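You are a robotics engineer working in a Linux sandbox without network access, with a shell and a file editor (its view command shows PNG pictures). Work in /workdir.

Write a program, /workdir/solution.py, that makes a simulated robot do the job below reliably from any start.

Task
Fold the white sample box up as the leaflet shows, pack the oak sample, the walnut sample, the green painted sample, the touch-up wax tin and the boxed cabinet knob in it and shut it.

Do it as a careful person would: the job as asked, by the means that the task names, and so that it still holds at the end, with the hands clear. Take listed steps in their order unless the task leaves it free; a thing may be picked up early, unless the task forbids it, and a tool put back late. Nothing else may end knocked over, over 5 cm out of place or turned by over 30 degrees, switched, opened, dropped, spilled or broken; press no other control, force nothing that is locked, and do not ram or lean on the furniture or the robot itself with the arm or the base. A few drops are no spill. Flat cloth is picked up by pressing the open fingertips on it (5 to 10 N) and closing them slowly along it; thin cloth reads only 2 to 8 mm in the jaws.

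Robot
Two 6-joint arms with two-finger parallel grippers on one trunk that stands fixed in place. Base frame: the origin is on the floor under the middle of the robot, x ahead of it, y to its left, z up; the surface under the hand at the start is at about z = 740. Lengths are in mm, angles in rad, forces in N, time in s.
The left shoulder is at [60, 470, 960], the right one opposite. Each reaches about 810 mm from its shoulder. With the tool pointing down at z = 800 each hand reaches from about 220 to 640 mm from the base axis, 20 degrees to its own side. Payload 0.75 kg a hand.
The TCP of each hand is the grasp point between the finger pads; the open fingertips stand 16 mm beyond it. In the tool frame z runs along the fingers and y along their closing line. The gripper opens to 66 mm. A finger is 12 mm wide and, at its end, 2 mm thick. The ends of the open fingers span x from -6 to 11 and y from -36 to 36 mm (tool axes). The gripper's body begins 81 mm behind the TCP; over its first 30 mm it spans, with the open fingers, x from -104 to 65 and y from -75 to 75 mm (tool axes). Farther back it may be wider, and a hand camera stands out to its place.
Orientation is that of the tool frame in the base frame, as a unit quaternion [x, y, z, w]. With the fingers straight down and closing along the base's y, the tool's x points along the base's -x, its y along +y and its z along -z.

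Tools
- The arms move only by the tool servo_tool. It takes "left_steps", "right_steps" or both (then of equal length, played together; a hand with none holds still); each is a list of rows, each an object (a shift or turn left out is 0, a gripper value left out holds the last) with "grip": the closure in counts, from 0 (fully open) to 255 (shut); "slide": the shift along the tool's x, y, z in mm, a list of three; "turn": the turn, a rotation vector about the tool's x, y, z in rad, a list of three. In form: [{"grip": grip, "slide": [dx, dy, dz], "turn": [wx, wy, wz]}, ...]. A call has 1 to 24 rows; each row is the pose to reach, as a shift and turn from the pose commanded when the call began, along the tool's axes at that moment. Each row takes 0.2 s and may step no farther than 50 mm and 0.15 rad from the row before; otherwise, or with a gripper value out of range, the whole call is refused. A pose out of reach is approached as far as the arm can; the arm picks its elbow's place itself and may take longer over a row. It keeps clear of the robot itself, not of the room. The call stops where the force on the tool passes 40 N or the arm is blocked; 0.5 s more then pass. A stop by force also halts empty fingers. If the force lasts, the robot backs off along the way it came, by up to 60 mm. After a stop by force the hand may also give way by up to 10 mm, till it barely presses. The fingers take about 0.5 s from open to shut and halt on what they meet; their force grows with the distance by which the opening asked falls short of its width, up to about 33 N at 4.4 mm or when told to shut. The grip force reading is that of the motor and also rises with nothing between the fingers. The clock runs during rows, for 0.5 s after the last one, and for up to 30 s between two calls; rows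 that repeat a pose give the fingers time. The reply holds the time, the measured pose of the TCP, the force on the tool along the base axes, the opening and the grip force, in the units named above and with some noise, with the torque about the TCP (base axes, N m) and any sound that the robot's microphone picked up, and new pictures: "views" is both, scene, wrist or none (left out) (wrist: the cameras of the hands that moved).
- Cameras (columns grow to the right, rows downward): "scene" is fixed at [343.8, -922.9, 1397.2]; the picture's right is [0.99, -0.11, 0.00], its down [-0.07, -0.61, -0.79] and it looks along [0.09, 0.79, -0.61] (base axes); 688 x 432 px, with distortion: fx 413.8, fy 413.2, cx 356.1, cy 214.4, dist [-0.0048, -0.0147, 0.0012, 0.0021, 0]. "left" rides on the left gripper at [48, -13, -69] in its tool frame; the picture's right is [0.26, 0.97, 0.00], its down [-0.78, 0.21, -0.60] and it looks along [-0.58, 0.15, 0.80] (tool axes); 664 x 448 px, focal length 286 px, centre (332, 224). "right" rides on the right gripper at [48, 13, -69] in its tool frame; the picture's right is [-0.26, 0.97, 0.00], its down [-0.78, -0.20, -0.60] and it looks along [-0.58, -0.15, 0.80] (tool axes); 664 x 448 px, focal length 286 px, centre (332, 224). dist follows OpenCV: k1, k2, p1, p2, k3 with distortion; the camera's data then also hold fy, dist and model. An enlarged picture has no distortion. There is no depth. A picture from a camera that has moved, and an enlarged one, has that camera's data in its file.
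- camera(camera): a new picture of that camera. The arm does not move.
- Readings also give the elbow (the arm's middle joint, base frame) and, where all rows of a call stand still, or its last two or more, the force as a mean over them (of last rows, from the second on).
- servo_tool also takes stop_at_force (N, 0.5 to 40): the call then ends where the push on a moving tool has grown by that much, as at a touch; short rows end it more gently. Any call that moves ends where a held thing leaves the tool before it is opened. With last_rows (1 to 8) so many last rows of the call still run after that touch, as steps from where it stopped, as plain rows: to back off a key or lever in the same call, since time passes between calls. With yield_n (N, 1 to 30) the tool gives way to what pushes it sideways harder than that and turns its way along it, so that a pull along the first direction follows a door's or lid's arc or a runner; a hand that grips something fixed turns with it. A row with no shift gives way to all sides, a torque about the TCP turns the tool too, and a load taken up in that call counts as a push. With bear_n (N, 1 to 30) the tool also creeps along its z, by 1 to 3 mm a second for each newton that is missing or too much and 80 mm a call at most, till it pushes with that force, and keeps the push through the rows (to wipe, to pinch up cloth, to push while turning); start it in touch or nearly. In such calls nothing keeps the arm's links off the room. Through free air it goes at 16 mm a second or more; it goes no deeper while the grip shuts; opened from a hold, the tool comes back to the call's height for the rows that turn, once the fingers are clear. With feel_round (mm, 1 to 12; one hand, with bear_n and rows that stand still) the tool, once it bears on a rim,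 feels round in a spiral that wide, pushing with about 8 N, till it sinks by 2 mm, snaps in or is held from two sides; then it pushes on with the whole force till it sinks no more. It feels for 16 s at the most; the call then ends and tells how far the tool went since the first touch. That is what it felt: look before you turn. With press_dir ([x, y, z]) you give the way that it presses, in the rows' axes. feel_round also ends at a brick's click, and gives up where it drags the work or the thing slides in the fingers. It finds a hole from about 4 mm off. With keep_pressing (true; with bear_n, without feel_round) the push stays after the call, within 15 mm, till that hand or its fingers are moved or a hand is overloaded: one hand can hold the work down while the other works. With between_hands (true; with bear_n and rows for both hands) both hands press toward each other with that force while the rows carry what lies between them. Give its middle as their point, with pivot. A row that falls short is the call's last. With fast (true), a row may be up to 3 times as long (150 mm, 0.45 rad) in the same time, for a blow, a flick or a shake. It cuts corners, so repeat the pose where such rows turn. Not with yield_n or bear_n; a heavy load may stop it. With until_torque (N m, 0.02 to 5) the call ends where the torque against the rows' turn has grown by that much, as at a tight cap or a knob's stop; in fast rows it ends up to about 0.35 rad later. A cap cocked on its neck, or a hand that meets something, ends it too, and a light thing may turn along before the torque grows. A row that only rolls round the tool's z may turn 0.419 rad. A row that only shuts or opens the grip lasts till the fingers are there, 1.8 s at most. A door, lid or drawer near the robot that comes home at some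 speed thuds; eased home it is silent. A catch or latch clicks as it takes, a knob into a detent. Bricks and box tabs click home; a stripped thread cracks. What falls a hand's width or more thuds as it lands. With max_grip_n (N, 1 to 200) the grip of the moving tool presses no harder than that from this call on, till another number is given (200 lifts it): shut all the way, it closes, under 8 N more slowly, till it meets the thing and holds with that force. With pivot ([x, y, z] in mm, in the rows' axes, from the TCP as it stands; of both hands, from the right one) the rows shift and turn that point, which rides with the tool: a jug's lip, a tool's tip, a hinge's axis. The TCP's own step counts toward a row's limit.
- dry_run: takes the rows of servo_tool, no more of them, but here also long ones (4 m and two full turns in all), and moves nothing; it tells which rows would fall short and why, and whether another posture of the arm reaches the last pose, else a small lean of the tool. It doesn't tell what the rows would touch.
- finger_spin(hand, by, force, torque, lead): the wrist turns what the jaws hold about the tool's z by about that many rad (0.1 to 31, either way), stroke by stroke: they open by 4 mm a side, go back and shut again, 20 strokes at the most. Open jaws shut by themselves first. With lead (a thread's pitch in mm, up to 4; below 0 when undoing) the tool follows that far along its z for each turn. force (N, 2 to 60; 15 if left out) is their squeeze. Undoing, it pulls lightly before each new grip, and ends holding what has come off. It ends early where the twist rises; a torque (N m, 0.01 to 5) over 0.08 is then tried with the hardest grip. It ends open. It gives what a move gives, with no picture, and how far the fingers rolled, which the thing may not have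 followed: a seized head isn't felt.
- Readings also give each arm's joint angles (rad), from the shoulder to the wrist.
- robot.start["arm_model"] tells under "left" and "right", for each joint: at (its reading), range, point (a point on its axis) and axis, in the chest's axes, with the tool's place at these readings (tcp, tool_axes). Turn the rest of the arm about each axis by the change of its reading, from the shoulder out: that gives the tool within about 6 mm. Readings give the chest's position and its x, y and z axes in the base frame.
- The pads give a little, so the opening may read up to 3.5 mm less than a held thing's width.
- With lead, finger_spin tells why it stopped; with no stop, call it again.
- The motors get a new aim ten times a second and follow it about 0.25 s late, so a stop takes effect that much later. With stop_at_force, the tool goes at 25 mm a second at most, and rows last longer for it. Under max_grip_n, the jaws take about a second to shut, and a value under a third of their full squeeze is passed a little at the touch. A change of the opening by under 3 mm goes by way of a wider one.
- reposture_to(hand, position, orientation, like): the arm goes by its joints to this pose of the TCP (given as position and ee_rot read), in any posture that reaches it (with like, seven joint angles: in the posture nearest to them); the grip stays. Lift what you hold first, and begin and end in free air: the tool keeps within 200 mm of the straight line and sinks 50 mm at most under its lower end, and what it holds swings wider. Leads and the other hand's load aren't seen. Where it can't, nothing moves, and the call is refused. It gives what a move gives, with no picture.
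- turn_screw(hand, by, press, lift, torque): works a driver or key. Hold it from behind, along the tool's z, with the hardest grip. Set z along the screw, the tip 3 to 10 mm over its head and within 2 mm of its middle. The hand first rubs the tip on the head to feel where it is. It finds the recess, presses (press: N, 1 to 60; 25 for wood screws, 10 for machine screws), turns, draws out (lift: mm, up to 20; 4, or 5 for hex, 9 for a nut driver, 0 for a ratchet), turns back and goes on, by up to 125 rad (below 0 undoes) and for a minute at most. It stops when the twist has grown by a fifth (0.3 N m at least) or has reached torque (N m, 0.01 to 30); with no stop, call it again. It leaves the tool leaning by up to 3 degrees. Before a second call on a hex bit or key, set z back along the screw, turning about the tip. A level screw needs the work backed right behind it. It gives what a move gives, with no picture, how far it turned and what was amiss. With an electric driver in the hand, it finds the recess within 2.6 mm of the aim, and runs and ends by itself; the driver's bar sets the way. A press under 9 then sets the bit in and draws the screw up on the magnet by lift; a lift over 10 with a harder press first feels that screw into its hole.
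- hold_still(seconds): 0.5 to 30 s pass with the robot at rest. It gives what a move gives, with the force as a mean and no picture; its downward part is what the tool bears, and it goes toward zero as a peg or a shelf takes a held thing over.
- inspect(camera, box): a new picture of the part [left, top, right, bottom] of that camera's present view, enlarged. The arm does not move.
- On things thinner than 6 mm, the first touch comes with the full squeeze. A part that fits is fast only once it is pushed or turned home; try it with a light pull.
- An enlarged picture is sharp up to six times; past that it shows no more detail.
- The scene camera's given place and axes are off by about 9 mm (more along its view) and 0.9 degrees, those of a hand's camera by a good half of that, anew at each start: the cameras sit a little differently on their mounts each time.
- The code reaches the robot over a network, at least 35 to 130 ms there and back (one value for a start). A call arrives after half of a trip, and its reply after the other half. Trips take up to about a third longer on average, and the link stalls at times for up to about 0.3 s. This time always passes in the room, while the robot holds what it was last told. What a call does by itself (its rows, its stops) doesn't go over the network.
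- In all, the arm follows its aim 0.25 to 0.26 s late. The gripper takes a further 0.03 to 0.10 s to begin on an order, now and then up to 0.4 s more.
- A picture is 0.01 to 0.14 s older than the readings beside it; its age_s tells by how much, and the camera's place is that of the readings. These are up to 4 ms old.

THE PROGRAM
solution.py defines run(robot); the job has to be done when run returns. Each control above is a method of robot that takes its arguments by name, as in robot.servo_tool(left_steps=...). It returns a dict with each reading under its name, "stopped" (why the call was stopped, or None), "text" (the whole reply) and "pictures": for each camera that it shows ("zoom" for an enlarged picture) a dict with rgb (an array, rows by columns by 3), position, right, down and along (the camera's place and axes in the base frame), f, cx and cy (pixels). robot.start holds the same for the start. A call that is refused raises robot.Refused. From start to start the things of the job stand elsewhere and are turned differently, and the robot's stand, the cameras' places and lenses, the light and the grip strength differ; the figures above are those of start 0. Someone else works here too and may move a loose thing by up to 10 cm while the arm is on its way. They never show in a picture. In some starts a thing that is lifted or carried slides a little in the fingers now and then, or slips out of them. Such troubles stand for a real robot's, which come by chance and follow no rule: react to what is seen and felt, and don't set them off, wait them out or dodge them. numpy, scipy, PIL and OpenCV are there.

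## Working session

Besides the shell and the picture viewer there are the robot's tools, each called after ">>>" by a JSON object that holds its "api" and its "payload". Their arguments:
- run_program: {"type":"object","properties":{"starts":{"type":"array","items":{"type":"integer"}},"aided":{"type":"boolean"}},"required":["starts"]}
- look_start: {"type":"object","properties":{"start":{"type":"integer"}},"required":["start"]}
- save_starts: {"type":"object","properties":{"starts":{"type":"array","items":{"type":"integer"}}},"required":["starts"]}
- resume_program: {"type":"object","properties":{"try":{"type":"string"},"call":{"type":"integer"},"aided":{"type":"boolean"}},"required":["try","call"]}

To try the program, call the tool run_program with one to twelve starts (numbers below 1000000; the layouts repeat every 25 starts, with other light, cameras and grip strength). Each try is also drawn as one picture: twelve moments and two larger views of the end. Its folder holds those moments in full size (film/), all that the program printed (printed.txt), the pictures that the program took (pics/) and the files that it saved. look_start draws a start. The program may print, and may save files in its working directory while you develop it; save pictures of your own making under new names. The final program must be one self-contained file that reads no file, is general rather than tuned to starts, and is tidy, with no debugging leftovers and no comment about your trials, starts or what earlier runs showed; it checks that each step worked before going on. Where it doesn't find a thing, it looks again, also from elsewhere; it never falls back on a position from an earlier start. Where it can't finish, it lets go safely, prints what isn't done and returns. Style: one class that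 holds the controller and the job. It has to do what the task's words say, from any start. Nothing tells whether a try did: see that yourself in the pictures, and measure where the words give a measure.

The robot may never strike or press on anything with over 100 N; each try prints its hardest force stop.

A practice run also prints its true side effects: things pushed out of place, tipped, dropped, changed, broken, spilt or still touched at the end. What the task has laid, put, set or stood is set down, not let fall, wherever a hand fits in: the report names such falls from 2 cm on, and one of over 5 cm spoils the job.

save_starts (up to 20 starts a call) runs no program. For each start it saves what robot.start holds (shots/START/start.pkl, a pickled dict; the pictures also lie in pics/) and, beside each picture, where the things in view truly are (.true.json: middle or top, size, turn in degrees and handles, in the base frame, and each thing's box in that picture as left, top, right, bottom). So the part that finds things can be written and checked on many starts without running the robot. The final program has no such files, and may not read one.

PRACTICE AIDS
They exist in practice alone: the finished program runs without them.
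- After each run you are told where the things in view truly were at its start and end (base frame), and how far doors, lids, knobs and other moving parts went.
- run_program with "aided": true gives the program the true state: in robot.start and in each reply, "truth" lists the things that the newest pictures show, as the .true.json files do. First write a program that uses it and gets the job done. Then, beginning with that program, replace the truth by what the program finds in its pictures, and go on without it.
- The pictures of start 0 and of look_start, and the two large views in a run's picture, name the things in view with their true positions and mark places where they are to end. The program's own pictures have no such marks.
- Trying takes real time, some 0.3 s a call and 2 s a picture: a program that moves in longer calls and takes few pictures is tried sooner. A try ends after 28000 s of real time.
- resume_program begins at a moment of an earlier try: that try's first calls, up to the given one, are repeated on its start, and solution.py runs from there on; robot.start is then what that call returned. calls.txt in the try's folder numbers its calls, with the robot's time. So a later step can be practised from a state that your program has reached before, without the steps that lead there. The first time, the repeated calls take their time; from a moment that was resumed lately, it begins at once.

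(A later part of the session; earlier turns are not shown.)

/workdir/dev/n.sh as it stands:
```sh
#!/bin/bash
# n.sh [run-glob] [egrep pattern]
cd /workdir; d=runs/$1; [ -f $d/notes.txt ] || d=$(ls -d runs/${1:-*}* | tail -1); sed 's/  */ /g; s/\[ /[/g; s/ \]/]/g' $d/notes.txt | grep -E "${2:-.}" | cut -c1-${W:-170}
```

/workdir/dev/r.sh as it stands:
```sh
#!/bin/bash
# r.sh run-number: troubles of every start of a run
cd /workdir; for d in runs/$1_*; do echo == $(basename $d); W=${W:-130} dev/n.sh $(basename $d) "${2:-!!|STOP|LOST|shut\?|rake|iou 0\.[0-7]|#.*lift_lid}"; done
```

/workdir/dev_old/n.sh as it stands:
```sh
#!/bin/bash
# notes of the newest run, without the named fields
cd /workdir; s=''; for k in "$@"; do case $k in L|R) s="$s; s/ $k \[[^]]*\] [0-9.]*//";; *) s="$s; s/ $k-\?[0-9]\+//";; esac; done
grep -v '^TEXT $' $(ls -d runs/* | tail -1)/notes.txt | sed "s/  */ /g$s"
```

>>> {"api": "run_program", "payload": {"starts": [35,29,47,51,52,53,57,58,59,61], "aided": true}}

```text
start 35: the program ran to its end; ended at 986 s after 494 calls; force stops 0; side effects: none; picture: runs/093_start35/film.png
truly, at the start (base frame, mm): white sample box middle [444.0, -9.0, 741.0], turned 5.0 degrees; oak sample middle [312.0, -323.0, 749.0], turned 54.0 degrees; white sample box inside top [444.0, -7.0, 743.0], turned 5.0 degrees; walnut sample middle [694.0, -153.0, 749.0], turned 145.0 degrees; green painted sample middle [490.0, -295.0, 749.0], turned 178.0 degrees; touch-up wax tin middle [386.0, 504.0, 750.0], turned -71.0 degrees; boxed cabinet knob middle [565.0, 423.0, 752.0], turned 4.0 degrees; white sample box left front ear middle [315.0, -138.0, 741.0], turned to -0.0 degrees (shut 90.0, open 0.0); white sample box left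 side middle [305.0, -21.0, 741.0], turned to 0.0 degrees (shut 90.0, open 0.0); white sample box front wall middle [454.0, -128.0, 741.0], turned to -0.0 degrees (shut 90.0, open 0.0); white sample box left back ear middle [295.0, 96.0, 741.0], turned to 0.0 degrees (shut 90.0, open 0.0); white sample box left lid wing middle [296.0, 216.0, 741.0], turned to 0.0 degrees (shut 90.0, open 0.0); white sample box wall top middle [457.0, -158.0, 741.0], turned to -0.0 degrees (shut 90.0, open 0.0); white sample box inner wall middle [459.0, -189.0, 741.0], turned to -0.0 degrees (shut 90.0, open 0.0); white sample box back wall middle [434.0, 110.0, 741.0], turned to -0.0 degrees (shut 90.0, open 0.0); white sample box lid middle [424.0, 224.0, 741.0], turned to 0.0 degrees (shut 90.0, open 0.0)
truly, at the end (base frame, mm): white sample box middle [385.0, -42.0, 741.0], turned 1.0 degrees; white sample box wall top middle [386.0, -130.0, 797.0], turned to 81.0 degrees (shut 90.0, open 0.0); white sample box left front ear middle [304.0, -131.0, 769.0], turned to 89.6 degrees (shut 90.0, open 0.0); white sample box front wall middle [386.0, -134.0, 769.0], turned to 89.6 degrees (shut 90.0, open 0.0); white sample box inner wall middle [386.0, -127.0, 771.0], turned to 98.1 degrees (shut 90.0, open 0.0); white sample box lid flap middle [386.0, -122.0, 770.0], turned to 86.5 degrees (shut 90.0, open 0.0); white sample box lid middle [385.0, -35.0, 795.0], turned to 93.3 degrees (shut 90.0, open 0.0); white sample box left back ear middle [301.0, 45.0, 769.0], turned to 89.6 degrees (shut 90.0, open 0.0); white sample box back wall middle [384.0, 51.0, 769.0], turned to 87.8 degrees (shut 90.0, open 0.0); white sample box left lid wing middle [280.0, -39.0, 773.0], turned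 to 96.0 degrees (shut 90.0, open 0.0); white sample box left side middle [273.0, -43.0, 769.0], turned to 89.4 degrees (shut 90.0, open 0.0); white sample box right lid wing middle [488.0, -37.0, 773.0], turned to 100.6 degrees (shut 90.0, open 0.0); white sample box right side middle [496.0, -41.0, 769.0], turned to 91.0 degrees (shut 90.0, open 0.0)
truly, parts that move: white sample box left front ear turns from 90 (shut) to 0 (open) degrees: -0 at the start, -69.7 to 166.9 on the way, 89.6 at the end; white sample box left side turns from 90 (shut) to 0 (open) degrees: 0 at the start, 0 to 158.3 on the way, 89.4 at the end; white sample box front wall turns from 90 (shut) to 0 (open) degrees: -0 at the start, -0.2 to 90.5 on the way, 89.6 at the end; white sample box left back ear turns from 90 (shut) to 0 (open) degrees: 0 at the start, -69.6 to 170.9 on the way, 89.6 at the end; white sample box left lid wing turns from 90 (shut) to 0 (open) degrees: 0 at the start, 0 to 164.3 on the way, 96 at the end; white sample box wall top turns from 90 (shut) to 0 (open) degrees: -0 at the start, -0.5 to 97.8 on the way, 81 at the end; white sample box inner wall turns from 90 (shut) to 0 (open) degrees: -0 at the start, -0 to 110.5 on the way, 98.1 at the end; white sample box back wall turns from 90 (shut) to 0 (open) degrees: -0 at the start, -0.1 to 87.8 on the way, 87.8 at the end
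The box is folded up, packed and shut.

start 29: the program ran to its end; ended at 963 s after 471 calls; force stops 0; side effects: none; picture: runs/093_start29/film.png
truly, at the start (base frame, mm): white sample box middle [438.0, 62.0, 741.0], turned -25.0 degrees; oak sample middle [494.0, -247.0, 749.0], turned -165.0 degrees; white sample box inside top [439.0, 64.0, 743.0], turned -25.0 degrees; walnut sample middle [664.0, -222.0, 749.0], turned 164.0 degrees; green painted sample middle [664.0, -306.0, 749.0], turned 155.0 degrees; touch-up wax tin middle [366.0, 465.0, 750.0], turned 21.0 degrees; boxed cabinet knob middle [630.0, 502.0, 752.0], turned -67.0 degrees; white sample box left back ear middle [361.0, 227.0, 741.0], turned to 0.0 degrees (shut 90.0, open 0.0); white sample box left side middle [312.0, 121.0, 741.0], turned to 0.0 degrees (shut 90.0, open 0.0); white sample box left lid wing middle [421.0, 331.0, 741.0], turned to 0.0 degrees (shut 90.0, open 0.0); white sample box back wall middle [488.0, 171.0, 741.0], turned to -0.0 degrees (shut 90.0, open 0.0); white sample box lid middle [536.0, 274.0, 741.0], turned to 0.0 degrees (shut 90.0, open 0.0); white sample box left front ear middle [262.0, 14.0, 741.0], turned to -0.0 degrees (shut 90.0, open 0.0); white sample box front wall middle [388.0, -46.0, 741.0], turned to -0.0 degrees (shut 90.0, open 0.0); white sample box lid flap middle [582.0, 373.0, 741.0], turned to 0.0 degrees (shut 90.0, open 0.0); white sample box right back ear middle [614.0, 111.0, 741.0], turned to 0.0 degrees (shut 90.0, open 0.0)
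truly, at the end (base frame, mm): white sample box middle [389.0, -37.0, 741.0], turned -1.0 degrees; white sample box wall top middle [388.0, -125.0, 797.0], turned to 82.7 degrees (shut 90.0, open 0.0); white sample box front wall middle [388.0, -129.0, 769.0], turned to 89.5 degrees (shut 90.0, open 0.0); white sample box inner wall middle [388.0, -122.0, 770.0], turned to 96.5 degrees (shut 90.0, open 0.0); white sample box lid flap middle [388.0, -117.0, 768.0], turned to 86.0 degrees (shut 90.0, open 0.0); white sample box left back ear middle [308.0, 53.0, 769.0], turned to 89.6 degrees (shut 90.0, open 0.0); white sample box back wall middle [391.0, 56.0, 769.0], turned to 87.8 degrees (shut 90.0, open 0.0); white sample box lid middle [389.0, -30.0, 794.0], turned to 93.9 degrees (shut 90.0, open 0.0); white sample box left side middle [278.0, -36.0, 769.0], turned to 89.6 degrees (shut 90.0, open 0.0); white sample box left lid wing middle [284.0, -31.0, 772.0], turned to 95.2 degrees (shut 90.0, open 0.0); white sample box right lid wing middle [493.0, -34.0, 772.0], turned to 100.2 degrees (shut 90.0, open 0.0)
truly, parts that move: white sample box left back ear turns from 90 (shut) to 0 (open) degrees: 0 at the start, -72 to 167.6 on the way, 89.6 at the end; white sample box left side turns from 90 (shut) to 0 (open) degrees: 0 at the start, 0 to 159.1 on the way, 89.6 at the end; white sample box left lid wing turns from 90 (shut) to 0 (open) degrees: 0 at the start, 0 to 163.9 on the way, 95.2 at the end; white sample box back wall turns from 90 (shut) to 0 (open) degrees: -0 at the start, -0.1 to 87.9 on the way, 87.8 at the end; white sample box lid turns from 90 (shut) to 0 (open) degrees: 0 at the start, -0.9 to 93.9 on the way, 93.9 at the end;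 white sample box left front ear turns from 90 (shut) to 0 (open) degrees: -0 at the start, -72.1 to 167.9 on the way, 89.6 at the end; white sample box front wall turns from 90 (shut) to 0 (open) degrees: -0 at the start, -0.3 to 90.5 on the way, 89.5 at the end; white sample box lid flap turns from 90 (shut) to 0 (open) degrees: 0 at the start, 0 to 109.9 on the way, 86 at the end
The box is folded up, packed and shut.

start 47: the program ran to its end; ended at 977 s after 503 calls; force stops 0; side effects: none; picture: runs/093_start47/film.png
truly, at the start (base frame, mm): white sample box middle [438.0, -150.0, 741.0], turned 13.0 degrees; oak sample middle [546.0, -420.0, 749.0], turned 97.0 degrees; white sample box inside top [437.0, -148.0, 743.0], turned 13.0 degrees; walnut sample middle [386.0, -491.0, 749.0], turned -17.0 degrees; green painted sample middle [739.0, -219.0, 749.0], turned -169.0 degrees; touch-up wax tin middle [359.0, 355.0, 750.0], turned -143.0 degrees; boxed cabinet knob middle [563.0, 314.0, 752.0], turned 11.0 degrees; white sample box left front ear middle [327.0, -295.0, 741.0], turned to -0.0 degrees (shut 90.0, open 0.0); white sample box lid middle [387.0, 78.0, 741.0], turned to 0.0 degrees (shut 90.0, open 0.0); white sample box wall top middle [470.0, -296.0, 741.0], turned to -0.0 degrees (shut 90.0, open 0.0); white sample box front wall middle [463.0, -266.0, 741.0], turned to -0.0 degrees (shut 90.0, open 0.0); white sample box inner wall middle [477.0, -326.0, 741.0], turned to -0.0 degrees (shut 90.0, open 0.0); white sample box left lid wing middle [261.0, 53.0, 741.0], turned to 0.0 degrees (shut 90.0, open 0.0); white sample box left side middle [302.0, -180.0, 741.0], turned to 0.0 degrees (shut 90.0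, open 0.0); white sample box back wall middle [412.0, -33.0, 741.0], turned to -0.0 degrees (shut 90.0, open 0.0); white sample box lid flap middle [363.0, 185.0, 741.0], turned to 0.0 degrees (shut 90.0, open 0.0)
truly, at the end (base frame, mm): white sample box middle [391.0, -34.0, 741.0], turned -2.0 degrees; white sample box wall top middle [388.0, -123.0, 797.0], turned to 81.4 degrees (shut 90.0, open 0.0); white sample box front wall middle [388.0, -126.0, 769.0], turned to 89.6 degrees (shut 90.0, open 0.0); white sample box inner wall middle [388.0, -119.0, 770.0], turned to 97.8 degrees (shut 90.0, open 0.0); white sample box lid flap middle [388.0, -114.0, 767.0], turned to 85.5 degrees (shut 90.0, open 0.0); white sample box left back ear middle [311.0, 56.0, 769.0], turned to 89.8 degrees (shut 90.0, open 0.0); white sample box back wall middle [393.0, 58.0, 769.0], turned to 87.9 degrees (shut 90.0, open 0.0); white sample box lid middle [391.0, -27.0, 793.0], turned to 94.3 degrees (shut 90.0, open 0.0); white sample box left side middle [279.0, -31.0, 769.0], turned to 89.6 degrees (shut 90.0, open 0.0); white sample box left lid wing middle [286.0, -27.0, 772.0], turned to 95.4 degrees (shut 90.0, open 0.0); white sample box right lid wing middle [494.0, -33.0, 772.0], turned to 100.5 degrees (shut 90.0, open 0.0); white sample box right side middle [502.0, -38.0, 769.0], turned to 90.0 degrees (shut 90.0, open 0.0)
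truly, parts that move: white sample box left front ear turns from 90 (shut) to 0 (open) degrees: -0 at the start, -68 to 164.8 on the way, 89.6 at the end; white sample box lid turns from 90 (shut) to 0 (open) degrees: 0 at the start, -0.7 to 94.3 on the way, 94.3 at the end; white sample box wall top turns from 90 (shut) to 0 (open) degrees: -0 at the start, -0 to 98.1 on the way, 81.4 at the end; white sample box front wall turns from 90 (shut) to 0 (open) degrees: -0 at the start, -0.2 to 90.6 on the way, 89.6 at the end; white sample box inner wall turns from 90 (shut) to 0 (open) degrees: -0 at the start, -0 to 109.4 on the way, 97.8 at the end; white sample box left lid wing turns from 90 (shut) to 0 (open) degrees: 0 at the start, 0 to 164 on the way, 95.4 at the end; white sample box left side turns from 90 (shut) to 0 (open) degrees: 0 at the start, 0 to 157.9 on the way, 89.6 at the end; white sample box back wall turns from 90 (shut) to 0 (open) degrees: -0 at the start, -0.2 to 87.9 on the way, 87.9 at the end
The box is folded up, packed and shut.

start 51: the program ran to its end; ended at 983 s after 465 calls; force stops 0; side effects: none; picture: runs/093_start51/film.png
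truly, at the start (base frame, mm): white sample box middle [321.0, -22.0, 741.0], turned -19.0 degrees; oak sample middle [395.0, -427.0, 749.0], turned 74.0 degrees; white sample box inside top [322.0, -20.0, 743.0], turned -19.0 degrees; walnut sample middle [327.0, -330.0, 749.0], turned -22.0 degrees; green painted sample middle [509.0, -410.0, 749.0], turned -31.0 degrees; touch-up wax tin middle [320.0, 424.0, 750.0], turned 60.0 degrees; boxed cabinet knob middle [430.0, 522.0, 752.0], turned 178.0 degrees; white sample box back wall middle [360.0, 91.0, 741.0], turned to -0.0 degrees (shut 90.0, open 0.0); white sample box left back ear middle [229.0, 135.0, 741.0], turned to 0.0 degrees (shut 90.0, open 0.0); white sample box front wall middle [282.0, -135.0, 741.0], turned to -0.0 degrees (shut 90.0, open 0.0); white sample box wall top middle [272.0, -164.0, 741.0], turned to -0.0 degrees (shut 90.0, open 0.0); white sample box inner wall middle [262.0, -192.0, 741.0], turned to -0.0 degrees (shut 90.0, open 0.0); white sample box left side middle [190.0, 24.0, 741.0], turned to 0.0 degrees (shut 90.0, open 0.0); white sample box lid middle [398.0, 198.0, 741.0], turned to 0.0 degrees (shut 90.0, open 0.0); white sample box left lid wing middle [278.0, 244.0, 741.0], turned to 0.0 degrees (shut 90.0, open 0.0); white sample box right front ear middle [414.0, -179.0, 741.0], turned to -0.0 degrees (shut 90.0, open 0.0)
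truly, at the end (base frame, mm): white sample box middle [393.0, -42.0, 741.0], turned 1.0 degrees; white sample box wall top middle [394.0, -130.0, 797.0], turned to 83.1 degrees (shut 90.0, open 0.0); white sample box front wall middle [394.0, -134.0, 769.0], turned to 89.5 degrees (shut 90.0, open 0.0); white sample box inner wall middle [394.0, -127.0, 770.0], turned to 96.1 degrees (shut 90.0, open 0.0); white sample box lid middle [393.0, -35.0, 793.0], turned to 94.3 degrees (shut 90.0, open 0.0); white sample box left back ear middle [309.0, 45.0, 769.0], turned to 89.6 degrees (shut 90.0, open 0.0); white sample box left side middle [281.0, -43.0, 769.0], turned to 89.6 degrees (shut 90.0, open 0.0); white sample box back wall middle [392.0, 51.0, 769.0], turned to 87.9 degrees (shut 90.0, open 0.0); white sample box left lid wing middle [288.0, -39.0, 772.0], turned to 97.4 degrees (shut 90.0, open 0.0); white sample box right side middle [504.0, -41.0, 769.0], turned to 90.1 degrees (shut 90.0, open 0.0)
truly, parts that move: white sample box back wall turns from 90 (shut) to 0 (open) degrees: -0 at the start, -0.1 to 87.9 on the way, 87.9 at the end; white sample box left back ear turns from 90 (shut) to 0 (open) degrees: 0 at the start, -71.4 to 167.4 on the way, 89.6 at the end; white sample box front wall turns from 90 (shut) to 0 (open) degrees: -0 at the start, -0.3 to 90.5 on the way, 89.5 at the end; white sample box wall top turns from 90 (shut) to 0 (open) degrees: -0 at the start, -0.1 to 98.1 on the way, 83.1 at the end; white sample box inner wall turns from 90 (shut) to 0 (open) degrees: -0 at the start, -0 to 110.4 on the way, 96.1 at the end; white sample box left side turns from 90 (shut) to 0 (open) degrees: 0 at the start, 0 to 158.9 on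 the way, 89.6 at the end; white sample box lid turns from 90 (shut) to 0 (open) degrees: 0 at the start, -1.2 to 94.3 on the way, 94.3 at the end; white sample box left lid wing turns from 90 (shut) to 0 (open) degrees: 0 at the start, 0 to 167.2 on the way, 97.4 at the end
The box is folded up, packed and shut.

start 52: the program ran to its end; ended at 868 s after 425 calls; force stops 0; side effects: none; picture: runs/093_start52/film.png
truly, at the start (base frame, mm): white sample box middle [396.0, -93.0, 741.0], turned 27.0 degrees; oak sample middle [635.0, -477.0, 749.0], turned 81.0 degrees; white sample box inside top [395.0, -91.0, 743.0], turned 27.0 degrees; walnut sample middle [442.0, -387.0, 749.0], turned -109.0 degrees; green painted sample middle [712.0, -221.0, 749.0], turned 176.0 degrees; touch-up wax tin middle [340.0, 414.0, 750.0], turned 82.0 degrees; boxed cabinet knob middle [613.0, 436.0, 752.0], turned -123.0 degrees; white sample box lid middle [291.0, 116.0, 741.0], turned to -0.0 degrees (shut 90.0, open 0.0); white sample box back wall middle [342.0, 14.0, 741.0], turned to -0.0 degrees (shut 90.0, open 0.0); white sample box right lid wing middle [404.0, 177.0, 741.0], turned to 0.0 degrees (shut 90.0, open 0.0); white sample box right back ear middle [467.0, 75.0, 741.0], turned to 0.0 degrees (shut 90.0, open 0.0); white sample box left side middle [272.0, -155.0, 741.0], turned to 0.0 degrees (shut 90.0, open 0.0); white sample box lid flap middle [241.0, 213.0, 741.0], turned to 0.0 degrees (shut 90.0, open 0.0); white sample box left lid wing middle [174.0, 61.0, 741.0], turned to 0.0 degrees (shut 90.0, open 0.0); white sample box left front ear middle [325.0, -260.0, 741.0], turned to -0.0 degrees (shut 90.0, open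 0.0); white sample box left back ear middle [219.0, -50.0, 741.0], turned to 0.0 degrees (shut 90.0, open 0.0)
truly, at the end (base frame, mm): white sample box middle [407.0, -35.0, 741.0], turned 0.0 degrees; white sample box wall top middle [406.0, -123.0, 797.0], turned to 82.5 degrees (shut 90.0, open 0.0); white sample box front wall middle [406.0, -127.0, 769.0], turned to 89.5 degrees (shut 90.0, open 0.0); white sample box inner wall middle [406.0, -119.0, 770.0], turned to 96.7 degrees (shut 90.0, open 0.0); white sample box lid flap middle [406.0, -115.0, 768.0], turned to 85.9 degrees (shut 90.0, open 0.0); white sample box left back ear middle [325.0, 54.0, 769.0], turned to 89.7 degrees (shut 90.0, open 0.0); white sample box back wall middle [407.0, 58.0, 769.0], turned to 87.9 degrees (shut 90.0, open 0.0); white sample box lid middle [407.0, -28.0, 794.0], turned to 93.9 degrees (shut 90.0, open 0.0); white sample box left side middle [295.0, -34.0, 769.0], turned to 89.5 degrees (shut 90.0, open 0.0); white sample box left lid wing middle [302.0, -30.0, 772.0], turned to 97.5 degrees (shut 90.0, open 0.0)
truly, parts that move: white sample box lid turns from 90 (shut) to 0 (open) degrees: -0 at the start, -1.2 to 93.9 on the way, 93.9 at the end; white sample box back wall turns from 90 (shut) to 0 (open) degrees: -0 at the start, -0.1 to 87.9 on the way, 87.9 at the end; white sample box right lid wing turns from 90 (shut) to 0 (open) degrees: 0 at the start, 0 to 170.5 on the way, 99.6 at the end; white sample box right back ear turns from 90 (shut) to 0 (open) degrees: 0 at the start, -78.2 to 164.2 on the way, 89.5 at the end; white sample box left side turns from 90 (shut) to 0 (open) degrees: 0 at the start, 0 to 157 on the way, 89.5 at the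 end; white sample box lid flap turns from 90 (shut) to 0 (open) degrees: 0 at the start, 0 to 107.6 on the way, 85.9 at the end; white sample box left lid wing turns from 90 (shut) to 0 (open) degrees: 0 at the start, 0 to 167.6 on the way, 97.5 at the end; white sample box left front ear turns from 90 (shut) to 0 (open) degrees: -0 at the start, -65.1 to 165.7 on the way, 89.6 at the end
The box is folded up, packed and shut.

start 53: the program ran to its end; ended at 970 s after 455 calls; force stops 0; side effects: none; picture: runs/093_start53/film.png
truly, at the start (base frame, mm): white sample box middle [399.0, -110.0, 741.0], turned -8.0 degrees; oak sample middle [265.0, -481.0, 749.0], turned -108.0 degrees; white sample box inside top [399.0, -108.0, 743.0], turned -8.0 degrees; walnut sample middle [431.0, -398.0, 749.0], turned -100.0 degrees; green painted sample middle [634.0, -410.0, 749.0], turned -95.0 degrees; touch-up wax tin middle [568.0, 402.0, 750.0], turned -11.0 degrees; boxed cabinet knob middle [481.0, 325.0, 752.0], turned 111.0 degrees; white sample box left lid wing middle [303.0, 142.0, 741.0], turned to 0.0 degrees (shut 90.0, open 0.0); white sample box left back ear middle [277.0, 25.0, 741.0], turned to 0.0 degrees (shut 90.0, open 0.0); white sample box back wall middle [415.0, 9.0, 741.0], turned to -0.0 degrees (shut 90.0, open 0.0); white sample box lid middle [430.0, 122.0, 741.0], turned to 0.0 degrees (shut 90.0, open 0.0); white sample box lid flap middle [444.0, 230.0, 741.0], turned to 0.0 degrees (shut 90.0, open 0.0); white sample box left side middle [261.0, -91.0, 741.0], turned to 0.0 degrees (shut 90.0, open 0.0); white sample box right lid wing middle [558.0, 108.0, 741.0], turned to 0.0 degrees (shut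 90.0, open 0.0); white sample box right back ear middle [552.0, -11.0, 741.0], turned to 0.0 degrees (shut 90.0, open 0.0); white sample box inner wall middle [375.0, -289.0, 741.0], turned to -0.0 degrees (shut 90.0, open 0.0)
truly, at the end (base frame, mm): white sample box middle [410.0, -35.0, 741.0], turned 0.0 degrees; white sample box wall top middle [410.0, -124.0, 797.0], turned to 83.0 degrees (shut 90.0, open 0.0); white sample box front wall middle [410.0, -127.0, 769.0], turned to 89.5 degrees (shut 90.0, open 0.0); white sample box inner wall middle [410.0, -120.0, 770.0], turned to 96.2 degrees (shut 90.0, open 0.0); white sample box lid flap middle [410.0, -116.0, 767.0], turned to 85.7 degrees (shut 90.0, open 0.0); white sample box left back ear middle [328.0, 53.0, 769.0], turned to 89.8 degrees (shut 90.0, open 0.0); white sample box back wall middle [410.0, 57.0, 769.0], turned to 87.9 degrees (shut 90.0, open 0.0); white sample box left side middle [298.0, -35.0, 769.0], turned to 89.6 degrees (shut 90.0, open 0.0); white sample box lid middle [410.0, -28.0, 793.0], turned to 94.2 degrees (shut 90.0, open 0.0); white sample box left lid wing middle [305.0, -31.0, 772.0], turned to 96.6 degrees (shut 90.0, open 0.0)
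truly, parts that move: white sample box left lid wing turns from 90 (shut) to 0 (open) degrees: 0 at the start, 0 to 166.3 on the way, 96.6 at the end; white sample box left back ear turns from 90 (shut) to 0 (open) degrees: 0 at the start, -64.6 to 170.5 on the way, 89.8 at the end; white sample box back wall turns from 90 (shut) to 0 (open) degrees: -0 at the start, -0.1 to 87.9 on the way, 87.9 at the end; white sample box lid turns from 90 (shut) to 0 (open) degrees: 0 at the start, -0.9 to 94.2 on the way, 94.2 at the end; white sample box lid flap turns from 90 (shut) to 0 (open) degrees: 0 at the start, 0 to 105.4 on the way, 85.7 at the end; white sample box left side turns from 90 (shut) to 0 (open) degrees: 0 at the start, 0 to 156.8 on the way, 89.6 at the end; white sample box right lid wing turns from 90 (shut) to 0 (open) degrees: 0 at the start, 0 to 172 on the way, 100.8 at the end; white sample box right back ear turns from 90 (shut) to 0 (open) degrees: 0 at the start, -78 to 165.7 on the way, 89.5 at the end
The box is folded up, packed and shut.

start 57: the program ran to its end; ended at 932 s after 453 calls; force stops 0; side effects: none; picture: runs/093_start57/film.png
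truly, at the start (base frame, mm): white sample box middle [411.0, -36.0, 741.0], turned 6.0 degrees; oak sample middle [625.0, -247.0, 749.0], turned 84.0 degrees; white sample box inside top [411.0, -34.0, 743.0], turned 6.0 degrees; walnut sample middle [461.0, -310.0, 749.0], turned -142.0 degrees; green painted sample middle [613.0, -404.0, 749.0], turned 69.0 degrees; touch-up wax tin middle [579.0, 375.0, 750.0], turned 116.0 degrees; boxed cabinet knob middle [716.0, 480.0, 752.0], turned 126.0 degrees; white sample box left front ear middle [286.0, -168.0, 741.0], turned to -0.0 degrees (shut 90.0, open 0.0); white sample box left back ear middle [260.0, 66.0, 741.0], turned to 0.0 degrees (shut 90.0, open 0.0); white sample box front wall middle [424.0, -155.0, 741.0], turned to -0.0 degrees (shut 90.0, open 0.0); white sample box left side middle [273.0, -51.0, 741.0], turned to 0.0 degrees (shut 90.0, open 0.0); white sample box wall top middle [427.0, -185.0, 741.0], turned to -0.0 degrees (shut 90.0, open 0.0); white sample box left lid wing middle [258.0, 185.0, 741.0], turned to 0.0 degrees (shut 90.0, open 0.0); white sample box inner wall middle [431.0, -215.0, 741.0], turned to -0.0 degrees (shut 90.0, open 0.0); white sample box back wall middle [398.0, 83.0, 741.0], turned to -0.0 degrees (shut 90.0, open 0.0); white sample box lid middle [386.0, 196.0, 741.0], turned to 0.0 degrees (shut 90.0, open 0.0)
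truly, at the end (base frame, mm): white sample box middle [384.0, -33.0, 741.0], turned -1.0 degrees; white sample box wall top middle [382.0, -121.0, 797.0], turned to 81.5 degrees (shut 90.0, open 0.0); white sample box front wall middle [382.0, -124.0, 769.0], turned to 89.5 degrees (shut 90.0, open 0.0); white sample box inner wall middle [382.0, -117.0, 770.0], turned to 97.7 degrees (shut 90.0, open 0.0); white sample box lid flap middle [382.0, -113.0, 768.0], turned to 86.0 degrees (shut 90.0, open 0.0); white sample box left back ear middle [304.0, 58.0, 769.0], turned to 89.5 degrees (shut 90.0, open 0.0); white sample box back wall middle [386.0, 60.0, 769.0], turned to 87.8 degrees (shut 90.0, open 0.0); white sample box lid middle [384.0, -26.0, 794.0], turned to 93.8 degrees (shut 90.0, open 0.0); white sample box left side middle [273.0, -30.0, 769.0], turned to 89.8 degrees (shut 90.0, open 0.0); white sample box left lid wing middle [280.0, -26.0, 772.0], turned to 97.1 degrees (shut 90.0, open 0.0); white sample box right side middle [496.0, -36.0, 769.0], turned to 89.8 degrees (shut 90.0, open 0.0)
truly, parts that move: white sample box left front ear turns from 90 (shut) to 0 (open) degrees: -0 at the start, -66 to 166.8 on the way, 89.6 at the end; white sample box left back ear turns from 90 (shut) to 0 (open) degrees: 0 at the start, -70.3 to 167.8 on the way, 89.5 at the end; white sample box front wall turns from 90 (shut) to 0 (open) degrees: -0 at the start, -0.2 to 90.5 on the way, 89.5 at the end; white sample box left side turns from 90 (shut) to 0 (open) degrees: 0 at the start, 0 to 158.5 on the way, 89.8 at the end; white sample box wall top turns from 90 (shut) to 0 (open) degrees: -0 at the start, -0.1 to 98.2 on the way, 81.5 at the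 end; white sample box left lid wing turns from 90 (shut) to 0 (open) degrees: 0 at the start, 0 to 166.7 on the way, 97.1 at the end; white sample box inner wall turns from 90 (shut) to 0 (open) degrees: -0 at the start, -0 to 109.2 on the way, 97.7 at the end; white sample box back wall turns from 90 (shut) to 0 (open) degrees: -0 at the start, -0.1 to 87.8 on the way, 87.8 at the end
The box is folded up, packed and shut.

start 58: the program ran to its end; ended at 872 s after 429 calls; force stops 0; side effects: none; picture: runs/093_start58/film.png
truly, at the start (base frame, mm): white sample box middle [461.0, -46.0, 741.0], turned 16.0 degrees; oak sample middle [557.0, -353.0, 749.0], turned 71.0 degrees; white sample box inside top [461.0, -45.0, 743.0], turned 16.0 degrees; walnut sample middle [354.0, -435.0, 749.0], turned 83.0 degrees; green painted sample middle [765.0, -301.0, 749.0], turned 165.0 degrees; touch-up wax tin middle [619.0, 287.0, 750.0], turned -1.0 degrees; boxed cabinet knob middle [519.0, 372.0, 752.0], turned 14.0 degrees; white sample box left lid wing middle [272.0, 145.0, 741.0], turned to 0.0 degrees (shut 90.0, open 0.0); white sample box left back ear middle [295.0, 28.0, 741.0], turned to 0.0 degrees (shut 90.0, open 0.0); white sample box back wall middle [428.0, 68.0, 741.0], turned to -0.0 degrees (shut 90.0, open 0.0); white sample box lid middle [397.0, 178.0, 741.0], turned to 0.0 degrees (shut 90.0, open 0.0); white sample box left front ear middle [360.0, -198.0, 741.0], turned to -0.0 degrees (shut 90.0, open 0.0); white sample box inner wall middle [511.0, -220.0, 741.0], turned to -0.0 degrees (shut 90.0, open 0.0); white sample box wall top middle [503.0, -191.0, 741.0], turned to -0.0 degrees (shut 90.0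, open 0.0); white sample box front wall middle [494.0, -161.0, 741.0], turned to -0.0 degrees (shut 90.0, open 0.0); white sample box left side middle [327.0, -85.0, 741.0], turned to 0.0 degrees (shut 90.0, open 0.0)
truly, at the end (base frame, mm): white sample box middle [384.0, -42.0, 741.0], turned -1.0 degrees; white sample box wall top middle [383.0, -131.0, 797.0], turned to 81.9 degrees (shut 90.0, open 0.0); white sample box front wall middle [383.0, -134.0, 769.0], turned to 89.5 degrees (shut 90.0, open 0.0); white sample box inner wall middle [383.0, -127.0, 770.0], turned to 97.3 degrees (shut 90.0, open 0.0); white sample box lid flap middle [383.0, -122.0, 767.0], turned to 85.7 degrees (shut 90.0, open 0.0); white sample box lid middle [384.0, -35.0, 793.0], turned to 94.1 degrees (shut 90.0, open 0.0); white sample box left back ear middle [303.0, 47.0, 769.0], turned to 89.7 degrees (shut 90.0, open 0.0); white sample box back wall middle [385.0, 50.0, 769.0], turned to 87.9 degrees (shut 90.0, open 0.0); white sample box left side middle [272.0, -41.0, 769.0], turned to 89.6 degrees (shut 90.0, open 0.0); white sample box left lid wing middle [279.0, -37.0, 772.0], turned to 95.1 degrees (shut 90.0, open 0.0); white sample box right side middle [495.0, -44.0, 769.0], turned to 90.1 degrees (shut 90.0, open 0.0)
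truly, parts that move: white sample box left lid wing turns from 90 (shut) to 0 (open) degrees: 0 at the start, 0 to 163.6 on the way, 95.1 at the end; white sample box left back ear turns from 90 (shut) to 0 (open) degrees: 0 at the start, -51.8 to 165.7 on the way, 89.7 at the end; white sample box back wall turns from 90 (shut) to 0 (open) degrees: -0 at the start, -0.1 to 87.9 on the way, 87.9 at the end; white sample box lid turns from 90 (shut) to 0 (open) degrees: 0 at the start, -1.4 to 94.1 on the way, 94.1 at the end; white sample box left front ear turns from 90 (shut) to 0 (open) degrees: -0 at the start, -51.8 to 164.4 on the way, 89.6 at the end; white sample box inner wall turns from 90 (shut) to 0 (open) degrees: -0 at the start, -0 to 109.5 on the way, 97.3 at the end; white sample box wall top turns from 90 (shut) to 0 (open) degrees: -0 at the start, -0.4 to 98.2 on the way, 81.9 at the end; white sample box front wall turns from 90 (shut) to 0 (open) degrees: -0 at the start, -0.2 to 90.5 on the way, 89.5 at the end
The box is folded up, packed and shut.

start 59: the program ran to its end; ended at 962 s after 461 calls; force stops 0; side effects: none; picture: runs/093_start59/film.png
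truly, at the start (base frame, mm): white sample box middle [413.0, -24.0, 741.0], turned 24.0 degrees; oak sample middle [278.0, -311.0, 749.0], turned -161.0 degrees; white sample box inside top [413.0, -23.0, 743.0], turned 24.0 degrees; walnut sample middle [502.0, -434.0, 749.0], turned -147.0 degrees; green painted sample middle [675.0, -216.0, 749.0], turned 91.0 degrees; touch-up wax tin middle [601.0, 448.0, 750.0], turned 141.0 degrees; boxed cabinet knob middle [495.0, 368.0, 752.0], turned -128.0 degrees; white sample box lid middle [319.0, 189.0, 741.0], turned to 0.0 degrees (shut 90.0, open 0.0); white sample box back wall middle [365.0, 85.0, 741.0], turned to -0.0 degrees (shut 90.0, open 0.0); white sample box left lid wing middle [200.0, 141.0, 741.0], turned to 0.0 degrees (shut 90.0, open 0.0); white sample box left back ear middle [239.0, 27.0, 741.0], turned to 0.0 degrees (shut 90.0, open 0.0); white sample box right lid wing middle [436.0, 244.0, 741.0], turned to 0.0 degrees (shut 90.0, open 0.0); white sample box lid flap middle [275.0, 290.0, 741.0], turned to 0.0 degrees (shut 90.0, open 0.0); white sample box right back ear middle [493.0, 140.0, 741.0], turned to 0.0 degrees (shut 90.0, open 0.0); white sample box left front ear middle [333.0, -188.0, 741.0], turned to -0.0 degrees (shut 90.0, open 0.0); white sample box left side middle [286.0, -80.0, 741.0], turned to 0.0 degrees (shut 90.0, open 0.0)
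truly, at the end (base frame, mm): white sample box middle [382.0, -40.0, 741.0], turned 0.0 degrees; white sample box wall top middle [383.0, -129.0, 797.0], turned to 82.9 degrees (shut 90.0, open 0.0); white sample box front wall middle [383.0, -132.0, 769.0], turned to 89.5 degrees (shut 90.0, open 0.0); white sample box inner wall middle [383.0, -125.0, 770.0], turned to 96.2 degrees (shut 90.0, open 0.0); white sample box lid flap middle [383.0, -121.0, 769.0], turned to 86.3 degrees (shut 90.0, open 0.0); white sample box lid middle [382.0, -33.0, 794.0], turned to 93.6 degrees (shut 90.0, open 0.0); white sample box left back ear middle [300.0, 48.0, 769.0], turned to 89.9 degrees (shut 90.0, open 0.0); white sample box back wall middle [382.0, 52.0, 769.0], turned to 87.8 degrees (shut 90.0, open 0.0); white sample box left side middle [271.0, -41.0, 769.0], turned to 89.5 degrees (shut 90.0, open 0.0); white sample box left lid wing middle [277.0, -37.0, 773.0], turned to 95.2 degrees (shut 90.0, open 0.0); white sample box right lid wing middle [485.0, -36.0, 773.0], turned to 100.7 degrees (shut 90.0, open 0.0); white sample box right side middle [494.0, -40.0, 769.0], turned to 90.5 degrees (shut 90.0, open 0.0)
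truly, parts that move: white sample box lid turns from 90 (shut) to 0 (open) degrees: 0 at the start, -1.3 to 93.6 on the way, 93.6 at the end; white sample box back wall turns from 90 (shut) to 0 (open) degrees: -0 at the start, -0.1 to 87.8 on the way, 87.8 at the end; white sample box left lid wing turns from 90 (shut) to 0 (open) degrees: 0 at the start, 0 to 163.1 on the way, 95.2 at the end; white sample box left back ear turns from 90 (shut) to 0 (open) degrees: 0 at the start, -70.4 to 170.3 on the way, 89.9 at the end; white sample box right lid wing turns from 90 (shut) to 0 (open) degrees: 0 at the start, 0 to 172 on the way, 100.7 at the end; white sample box lid flap turns from 90 (shut) to 0 (open) degrees: 0 at the start, 0 to 110.6 on the way, 86.3 at the end; white sample box right back ear turns from 90 (shut) to 0 (open) degrees: 0 at the start, -78.7 to 167 on the way, 89.5 at the end; white sample box left front ear turns from 90 (shut) to 0 (open) degrees: -0 at the start, -70.5 to 166 on the way, 89.6 at the end
The box is folded up, packed and shut.

start 61: the program ran to its end; ended at 1061 s after 508 calls; force stops 1, the hardest at 40 N; side effects: none; picture: runs/093_start61/film.png
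truly, at the start (base frame, mm): white sample box middle [436.0, -127.0, 741.0], turned -2.0 degrees; oak sample middle [339.0, -469.0, 749.0], turned 112.0 degrees; white sample box inside top [436.0, -125.0, 743.0], turned -2.0 degrees; walnut sample middle [495.0, -416.0, 749.0], turned 65.0 degrees; green painted sample middle [584.0, -389.0, 749.0], turned 113.0 degrees; touch-up wax tin middle [333.0, 300.0, 750.0], turned 39.0 degrees; boxed cabinet knob middle [550.0, 458.0, 752.0], turned -107.0 degrees; white sample box left lid wing middle [315.0, 114.0, 741.0], turned to 0.0 degrees (shut 90.0, open 0.0); white sample box left back ear middle [301.0, -5.0, 741.0], turned to 0.0 degrees (shut 90.0, open 0.0); white sample box lid middle [443.0, 107.0, 741.0], turned to 0.0 degrees (shut 90.0, open 0.0); white sample box back wall middle [440.0, -7.0, 741.0], turned to -0.0 degrees (shut 90.0, open 0.0); white sample box left front ear middle [294.0, -240.0, 741.0], turned to -0.0 degrees (shut 90.0, open 0.0); white sample box lid flap middle [447.0, 216.0, 741.0], turned to 0.0 degrees (shut 90.0, open 0.0); white sample box front wall middle [433.0, -246.0, 741.0], turned to -0.0 degrees (shut 90.0, open 0.0); white sample box wall top middle [432.0, -277.0, 741.0], turned to -0.0 degrees (shut 90.0, open 0.0); white sample box inner wall middle [431.0, -307.0, 741.0], turned to -0.0 degrees (shut 90.0, open 0.0)
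truly, at the end (base frame, mm): white sample box middle [364.0, -65.0, 741.0], turned 3.0 degrees; oak sample middle [428.0, -108.0, 752.0], turned 93.0 degrees; white sample box inside top [364.0, -63.0, 743.0], turned 3.0 degrees; walnut sample middle [370.0, -111.0, 752.0], turned 93.0 degrees; green painted sample middle [308.0, -115.0, 752.0], turned 93.0 degrees; touch-up wax tin middle [316.0, -53.0, 753.0], turned 40.0 degrees; boxed cabinet knob middle [390.0, -38.0, 755.0], turned -176.0 degrees; white sample box lid flap middle [361.0, -8.0, 966.0], turned to 25.4 degrees (shut 90.0, open 0.0); white sample box left lid wing middle [256.0, 7.0, 864.0], turned to 96.4 degrees (shut 90.0, open 0.0); white sample box lid middle [359.0, 34.0, 867.0], turned to 56.2 degrees (shut 90.0, open 0.0); white sample box left back ear middle [278.0, 15.0, 768.0], turned to 96.2 degrees (shut 90.0, open 0.0); white sample box wall top middle [369.0, -153.0, 797.0], turned to 86.6 degrees (shut 90.0, open 0.0); white sample box right lid wing middle [463.0, 19.0, 864.0], turned to 101.2 degrees (shut 90.0, open 0.0); white sample box back wall middle [358.0, 44.0, 763.0], turned to 51.7 degrees (shut 90.0, open 0.0); white sample box front wall middle [370.0, -157.0, 769.0], turned to 89.5 degrees (shut 90.0, open 0.0); white sample box inner wall middle [369.0, -150.0, 770.0], turned to 92.6 degrees (shut 90.0, open 0.0)
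truly, parts that move: white sample box left lid wing turns from 90 (shut) to 0 (open) degrees: 0 at the start, 0 to 164.8 on the way, 96.4 at the end; white sample box left back ear turns from 90 (shut) to 0 (open) degrees: 0 at the start, -70.1 to 167.5 on the way, 96.2 at the end; white sample box lid turns from 90 (shut) to 0 (open) degrees: 0 at the start, -0.9 to 91.2 on the way, 56.2 at the end; white sample box back wall turns from 90 (shut) to 0 (open) degrees: -0 at the start, -0.1 to 88.1 on the way, 51.7 at the end; white sample box left front ear turns from 90 (shut) to 0 (open) degrees: -0 at the start, -70.2 to 164.8 on the way, 89.6 at the end; white sample box lid flap turns from 90 (shut) to 0 (open) degrees: 0 at the start, 0 to 106.6 on the way, 25.4 at the end; white sample box front wall turns from 90 (shut) to 0 (open) degrees: -0 at the start, -0.2 to 90.5 on the way, 89.5 at the end; white sample box wall top turns from 90 (shut) to 0 (open) degrees: -0 at the start, -0.3 to 97.5 on the way, 86.6 at the end
```

```bash
cd /workdir; dev/r.sh 093; echo; tail -45 runs/093_start61/notes.txt | cut -c1-200; cat runs/093_start61/printed.txt; ls runs/093_start61/s*.jpg | tail -20
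```

```text
== 093_start29
t270 !! not done
t909 #26 lift_lid box 397 -38 0.5 err 6.9 2.8 0.5 LID0/11 FLAP60/52
t960 v89 shut? box 396 -35 -0.7 err 6.6 1.9 0.1 LBE95/90 BW88/88 LID93/94 FLAP88/?
== 093_start35
t285 !! not done
t839 rake waln
t929 #26 lift_lid box 386 -38 0.9 err 1.0 3.8 -0.1 LID0/12 FLAP60/53
t984 v96 shut? box 385 -41 0.8 err -0.1 1.4 0.1 LBE96/90 BW88/88 LID93/93 FLAP88/86
== 093_start47
t267 !! not done
t924 #26 lift_lid box 391 -36 -0.7 err -0.5 -0.2 0.3 LID0/12 FLAP59/51
t975 v96 shut? box 389 -35 -1.2 err -1.6 -0.5 0.5 BW88/88 LID94/94 FLAP88/?
== 093_start51
t314 !! not done
t929 #26 lift_lid box 393 -39 0.4 err 0.4 1.3 -0.5 LID0/11 FLAP59/51
t980 v89 shut? box 391 -40 0.4 err -2.2 1.7 -0.2 BW88/88 LID94/94 FLAP88/86
== 093_start52
t219 !! not done
t734 rake gree
t812 #26 lift_lid box 406 -38 -0.4 err 0.2 -2.3 -0.4 LID0/11 FLAP58/51
t866 v74 shut? box 405 -40 -0.8 err -1.3 -5.3 -0.5 LBE94/90 BW88/88 LID94/94 FLAP88/?
== 093_start53
t277 !! not done
t914 #26 lift_lid box 410 -37 -0.1 err -0.5 1.0 -0.3 LID0/12 FLAP57/50
t968 v83 shut? box 408 -37 -0.6 err -2.3 -1.7 -0.6 LBE95/90 BW88/88 LID94/94 FLAP88/86
== 093_start57
t207 !! not done
t758 !! packing the boxed cabinet knob the left hand cannot reach [710. 490. 746.]
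t783 !! packing the boxed cabinet knob the left hand cannot reach [711. 489. 747.]
t800 rake boxe
t877 #28 lift_lid box 386 -39 1.0 err 0.4 -1.2 0.6 LID0/12 FLAP59/50
t929 v84 shut? box 384 -34 -1.4 err -0.6 -1.6 -0.1 LBE94/90 RBE95/90 BW88/88 LID94/94 FLAP88/86
== 093_start58
t223 !! not done
t743 rake gree
t818 #26 lift_lid box 388 -40 -0.4 err 4.0 4.4 0.1 LID0/11 FLAP60/52
t869 v77 shut? box 385 -38 -0.7 err 1.5 3.9 -0.0 BW88/88 LID94/94 FLAP88/?
== 093_start59
t284 !! not done
t828 rake gree
t906 #26 lift_lid box 385 -37 0.2 err 2.2 2.2 -0.1 LID0/11 FLAP59/52
t960 v89 shut? box 383 -36 0.3 err 0.7 4.1 0.1 LBE95/90 BW88/88 LID93/94 FLAP88/86
== 093_start61
t287 !! not done
t489 STOP a move ended early: stopped in row 2 (right hand): the held thing left the tool; the commanded pose is now the measured 
t489 !! folding the front wall a move ended early: stopped in row 2 (right hand): the held thing left the tool; the commanded pose
t519 v39 LOST box 420 -36 -0.8 err 4.0 -0.9 -0.1 IW30/25 ag 5/21
t945 #28 lift_lid box 388 -37 0.3 err 3.8 -0.2 -0.1 LID0/12 FLAP58/50
t998 v87 shut? box 388 -31 -0.6 err 2.9 -2.5 -0.2 LBE93/88 WT83/88 BW50/49 LID40/54 FLAP58/25
t998 !! not done
t1024 STOP a move ended early: stopped in row 12 (left hand): the force on the tool passed its limit at 40 N (the readings are fro
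t1024 !! shutting the lid a move ended early: stopped in row 12 (left hand): the force on the tool passed its limit at 40 N (the r
t1038 v89 LOST box 389 -30 -0.4 err 24.6 34.4 -3.7 IW97/93 LID40/56 FLAP58/25 ag 3/109
t1050 v90 LOST box 359 -68 3.2 err -5.2 -2.6 0.0 IW97/93 LID40/56 FLAP58/25 ag 8/16
t1053 v91 LOST box 359 -68 3.2 err -5.1 -2.5 -0.2 LID40/56 FLAP58/25 ag 19/105
t1053 v91 LOST box 354 -68 3.2 err -9.9 -2.7 -0.2 LID40/56 FLAP58/25 ag 21/103
t1053 !! shutting the lid the box is not in sight

t810   v67 find_ waln 499 -416 err [3.9 0.2 1. ]
t810   carry waln (10, 0, 0) [ 498.9 -415.8] [388.3 -63.3]
t815   v68 carry waln 499 -416 err [ 4.4 -0.3  0.2]
t823   v70 held waln iou 0.99 35487 jaws 45.1 tilt 0 dz 6 h 91
t838   v71 find_ waln 389 -62 err [ 5.1  0.8 -1.8]
t838 >> packing the boxed cabinet knob #26
t841   v72 find_ boxe 554 460 err [3.6 1.6 0.2]
t844   carry boxe (0, 0, 0) [553.6 459.6] [413.8   8.9]
t848   v73 carry boxe 554 458 err [ 4.3  0.4 -0.1]
t856   v75 held boxe iou 0.99 52376 jaws 43.0 tilt 0 dz 8 h 90
t872   v76 find_ boxe 417 7 err [ 6.6 -1.4 -0.4]
t872 >> packing the green painted sample #26
t875   v77 find_ gree 589 -388 err [4.8 0.9 0.1]
t878   carry gree (10, 0, 0) [ 588.8 -388.1] [330.3 -63.7]
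t882   v78 carry gree 589 -390 err [ 4.9 -0.6  0.6]
t889   v80 held gree iou 1.00 36615 jaws 45.1 tilt 0 dz 8 h 89
t906   v81 find_ gree 331 -59 err [4.8 2.2 0.8]
t909   v82 watch box 387 -38 0.3 err 2.7 -1.9 0.1 ag 118/128
t909   v83 pack gree 332 -56 err [ 6.2  5.  -1.6]
t912   v84 find_ oak  451 -62 err [ 5.2  1.2 -4.1]
t912 > shutting the lid #27
t918   v85 confi box 388 -37 0.3 err 3.8 -1.7 0.1 ag 14/15
t945   #28 lift_lid box 388 -37 0.3 err 3.8 -0.2 -0.1 LID0/12 FLAP58/50
t967   #29 raise_lid box 388 -37 0.3 err 3.8 0.4 -0.0 LID40/67
t986   #30 shut box 388 -37 0.3 err 2.8 -8.7 0.6 WT83/88 IW97/91 BW50/88 LID40/91 FLAP58/3
t994   #31 shut box 388 -37 0.3 err 2.8 -8.7 0.6 WT83/88 IW97/91 LID40/54 FLAP58/25
t998   v87 watch box 388 -31 -0.6 err 2.9 -2.5 -0.2 LBE93/88 WT83/88 LID40/54 FLAP58/25 ag 43/108
t998   v87 shut? box 388 -31 -0.6 err 2.9 -2.5 -0.2 LBE93/88 WT83/88 BW50/49 LID40/54 FLAP58/25
t998 !! not done
t998 > shutting the lid #32
t1004   v88 confi box 389 -30 -0.4 err 3.7 -1.7 -0.2 WT83/88 IW97/91 LID40/54 FLAP58/25 ag 14/17
t1024 STOP a move ended early: stopped in row 12 (left hand): the force on the tool passed its limit at 40 N (the readings are from after the stop); the commanded pose is now the measured one [(array(
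t1024 !! shutting the lid a move ended early: stopped in row 12 (left hand): the force on the tool passed its limit at 40 N (the readings are from after the stop); the commanded pose is now the measur
t1024   #33 trouble box 389 -30 -0.4 err -8.5 9.6 4.3 tilt20 WT83/87 IW97/92 LID40/60 LW96/102 FLAP58/25
t1038   v89 LOST box 389 -30 -0.4 err 24.6 34.4 -3.7 IW97/93 LID40/56 FLAP58/25 ag 3/109
t1038   v89 watch box 359 -68 3.2 err -5.1 -2.8 -0.1 IW97/93 LID40/56 FLAP58/25 ag 25/108
t1038   v89 watch touc 321 -49 err [5.2 4.5 0. ]; boxe 398 -32 err [8.5 6.4 2. ]
t1038 > shutting the lid #34
t1038   tow to 386 -35 0
t1050   v90 LOST box 359 -68 3.2 err -5.2 -2.6 0.0 IW97/93 LID40/56 FLAP58/25 ag 8/16
t1053   v91 LOST box 359 -68 3.2 err -5.1 -2.5 -0.2 LID40/56 FLAP58/25 ag 19/105
t1053   v91 LOST box 354 -68 3.2 err -9.9 -2.7 -0.2 LID40/56 FLAP58/25 ag 21/103
t1053   v91 watch box 359 -68 3.2 err -5.1 -2.5 -0.2 LID40/56 FLAP58/25 ag 19/105
t1053 !! shutting the lid the box is not in sight
t1053   #35 trouble box 359 -68 3.2 err -5.1 -2.5 -0.2 LID40/56 FLAP58/25
runs/093_start61/s016_folding_the_front_wall.jpg
runs/093_start61/s017_curl_front.jpg
runs/093_start61/s018_trouble.jpg
runs/093_start61/s019_folding_the_front_wall.jpg
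runs/093_start61/s020_folding_the_near_wing.jpg
runs/093_start61/s021_fold_flap.jpg
runs/093_start61/s022_folding_the_far_wing.jpg
runs/093_start61/s023_fold_flap.jpg
runs/093_start61/s024_folding_the_lid_s_flap.jpg
runs/093_start61/s025_fold_flap.jpg
runs/093_start61/s026_packing_the_things.jpg
runs/093_start61/s027_shutting_the_lid.jpg
runs/093_start61/s028_lift_lid.jpg
runs/093_start61/s029_raise_lid.jpg
runs/093_start61/s030_shut.jpg
runs/093_start61/s031_shut.jpg
runs/093_start61/s032_shutting_the_lid.jpg
runs/093_start61/s033_trouble.jpg
runs/093_start61/s034_shutting_the_lid.jpg
runs/093_start61/s035_trouble.jpg
```

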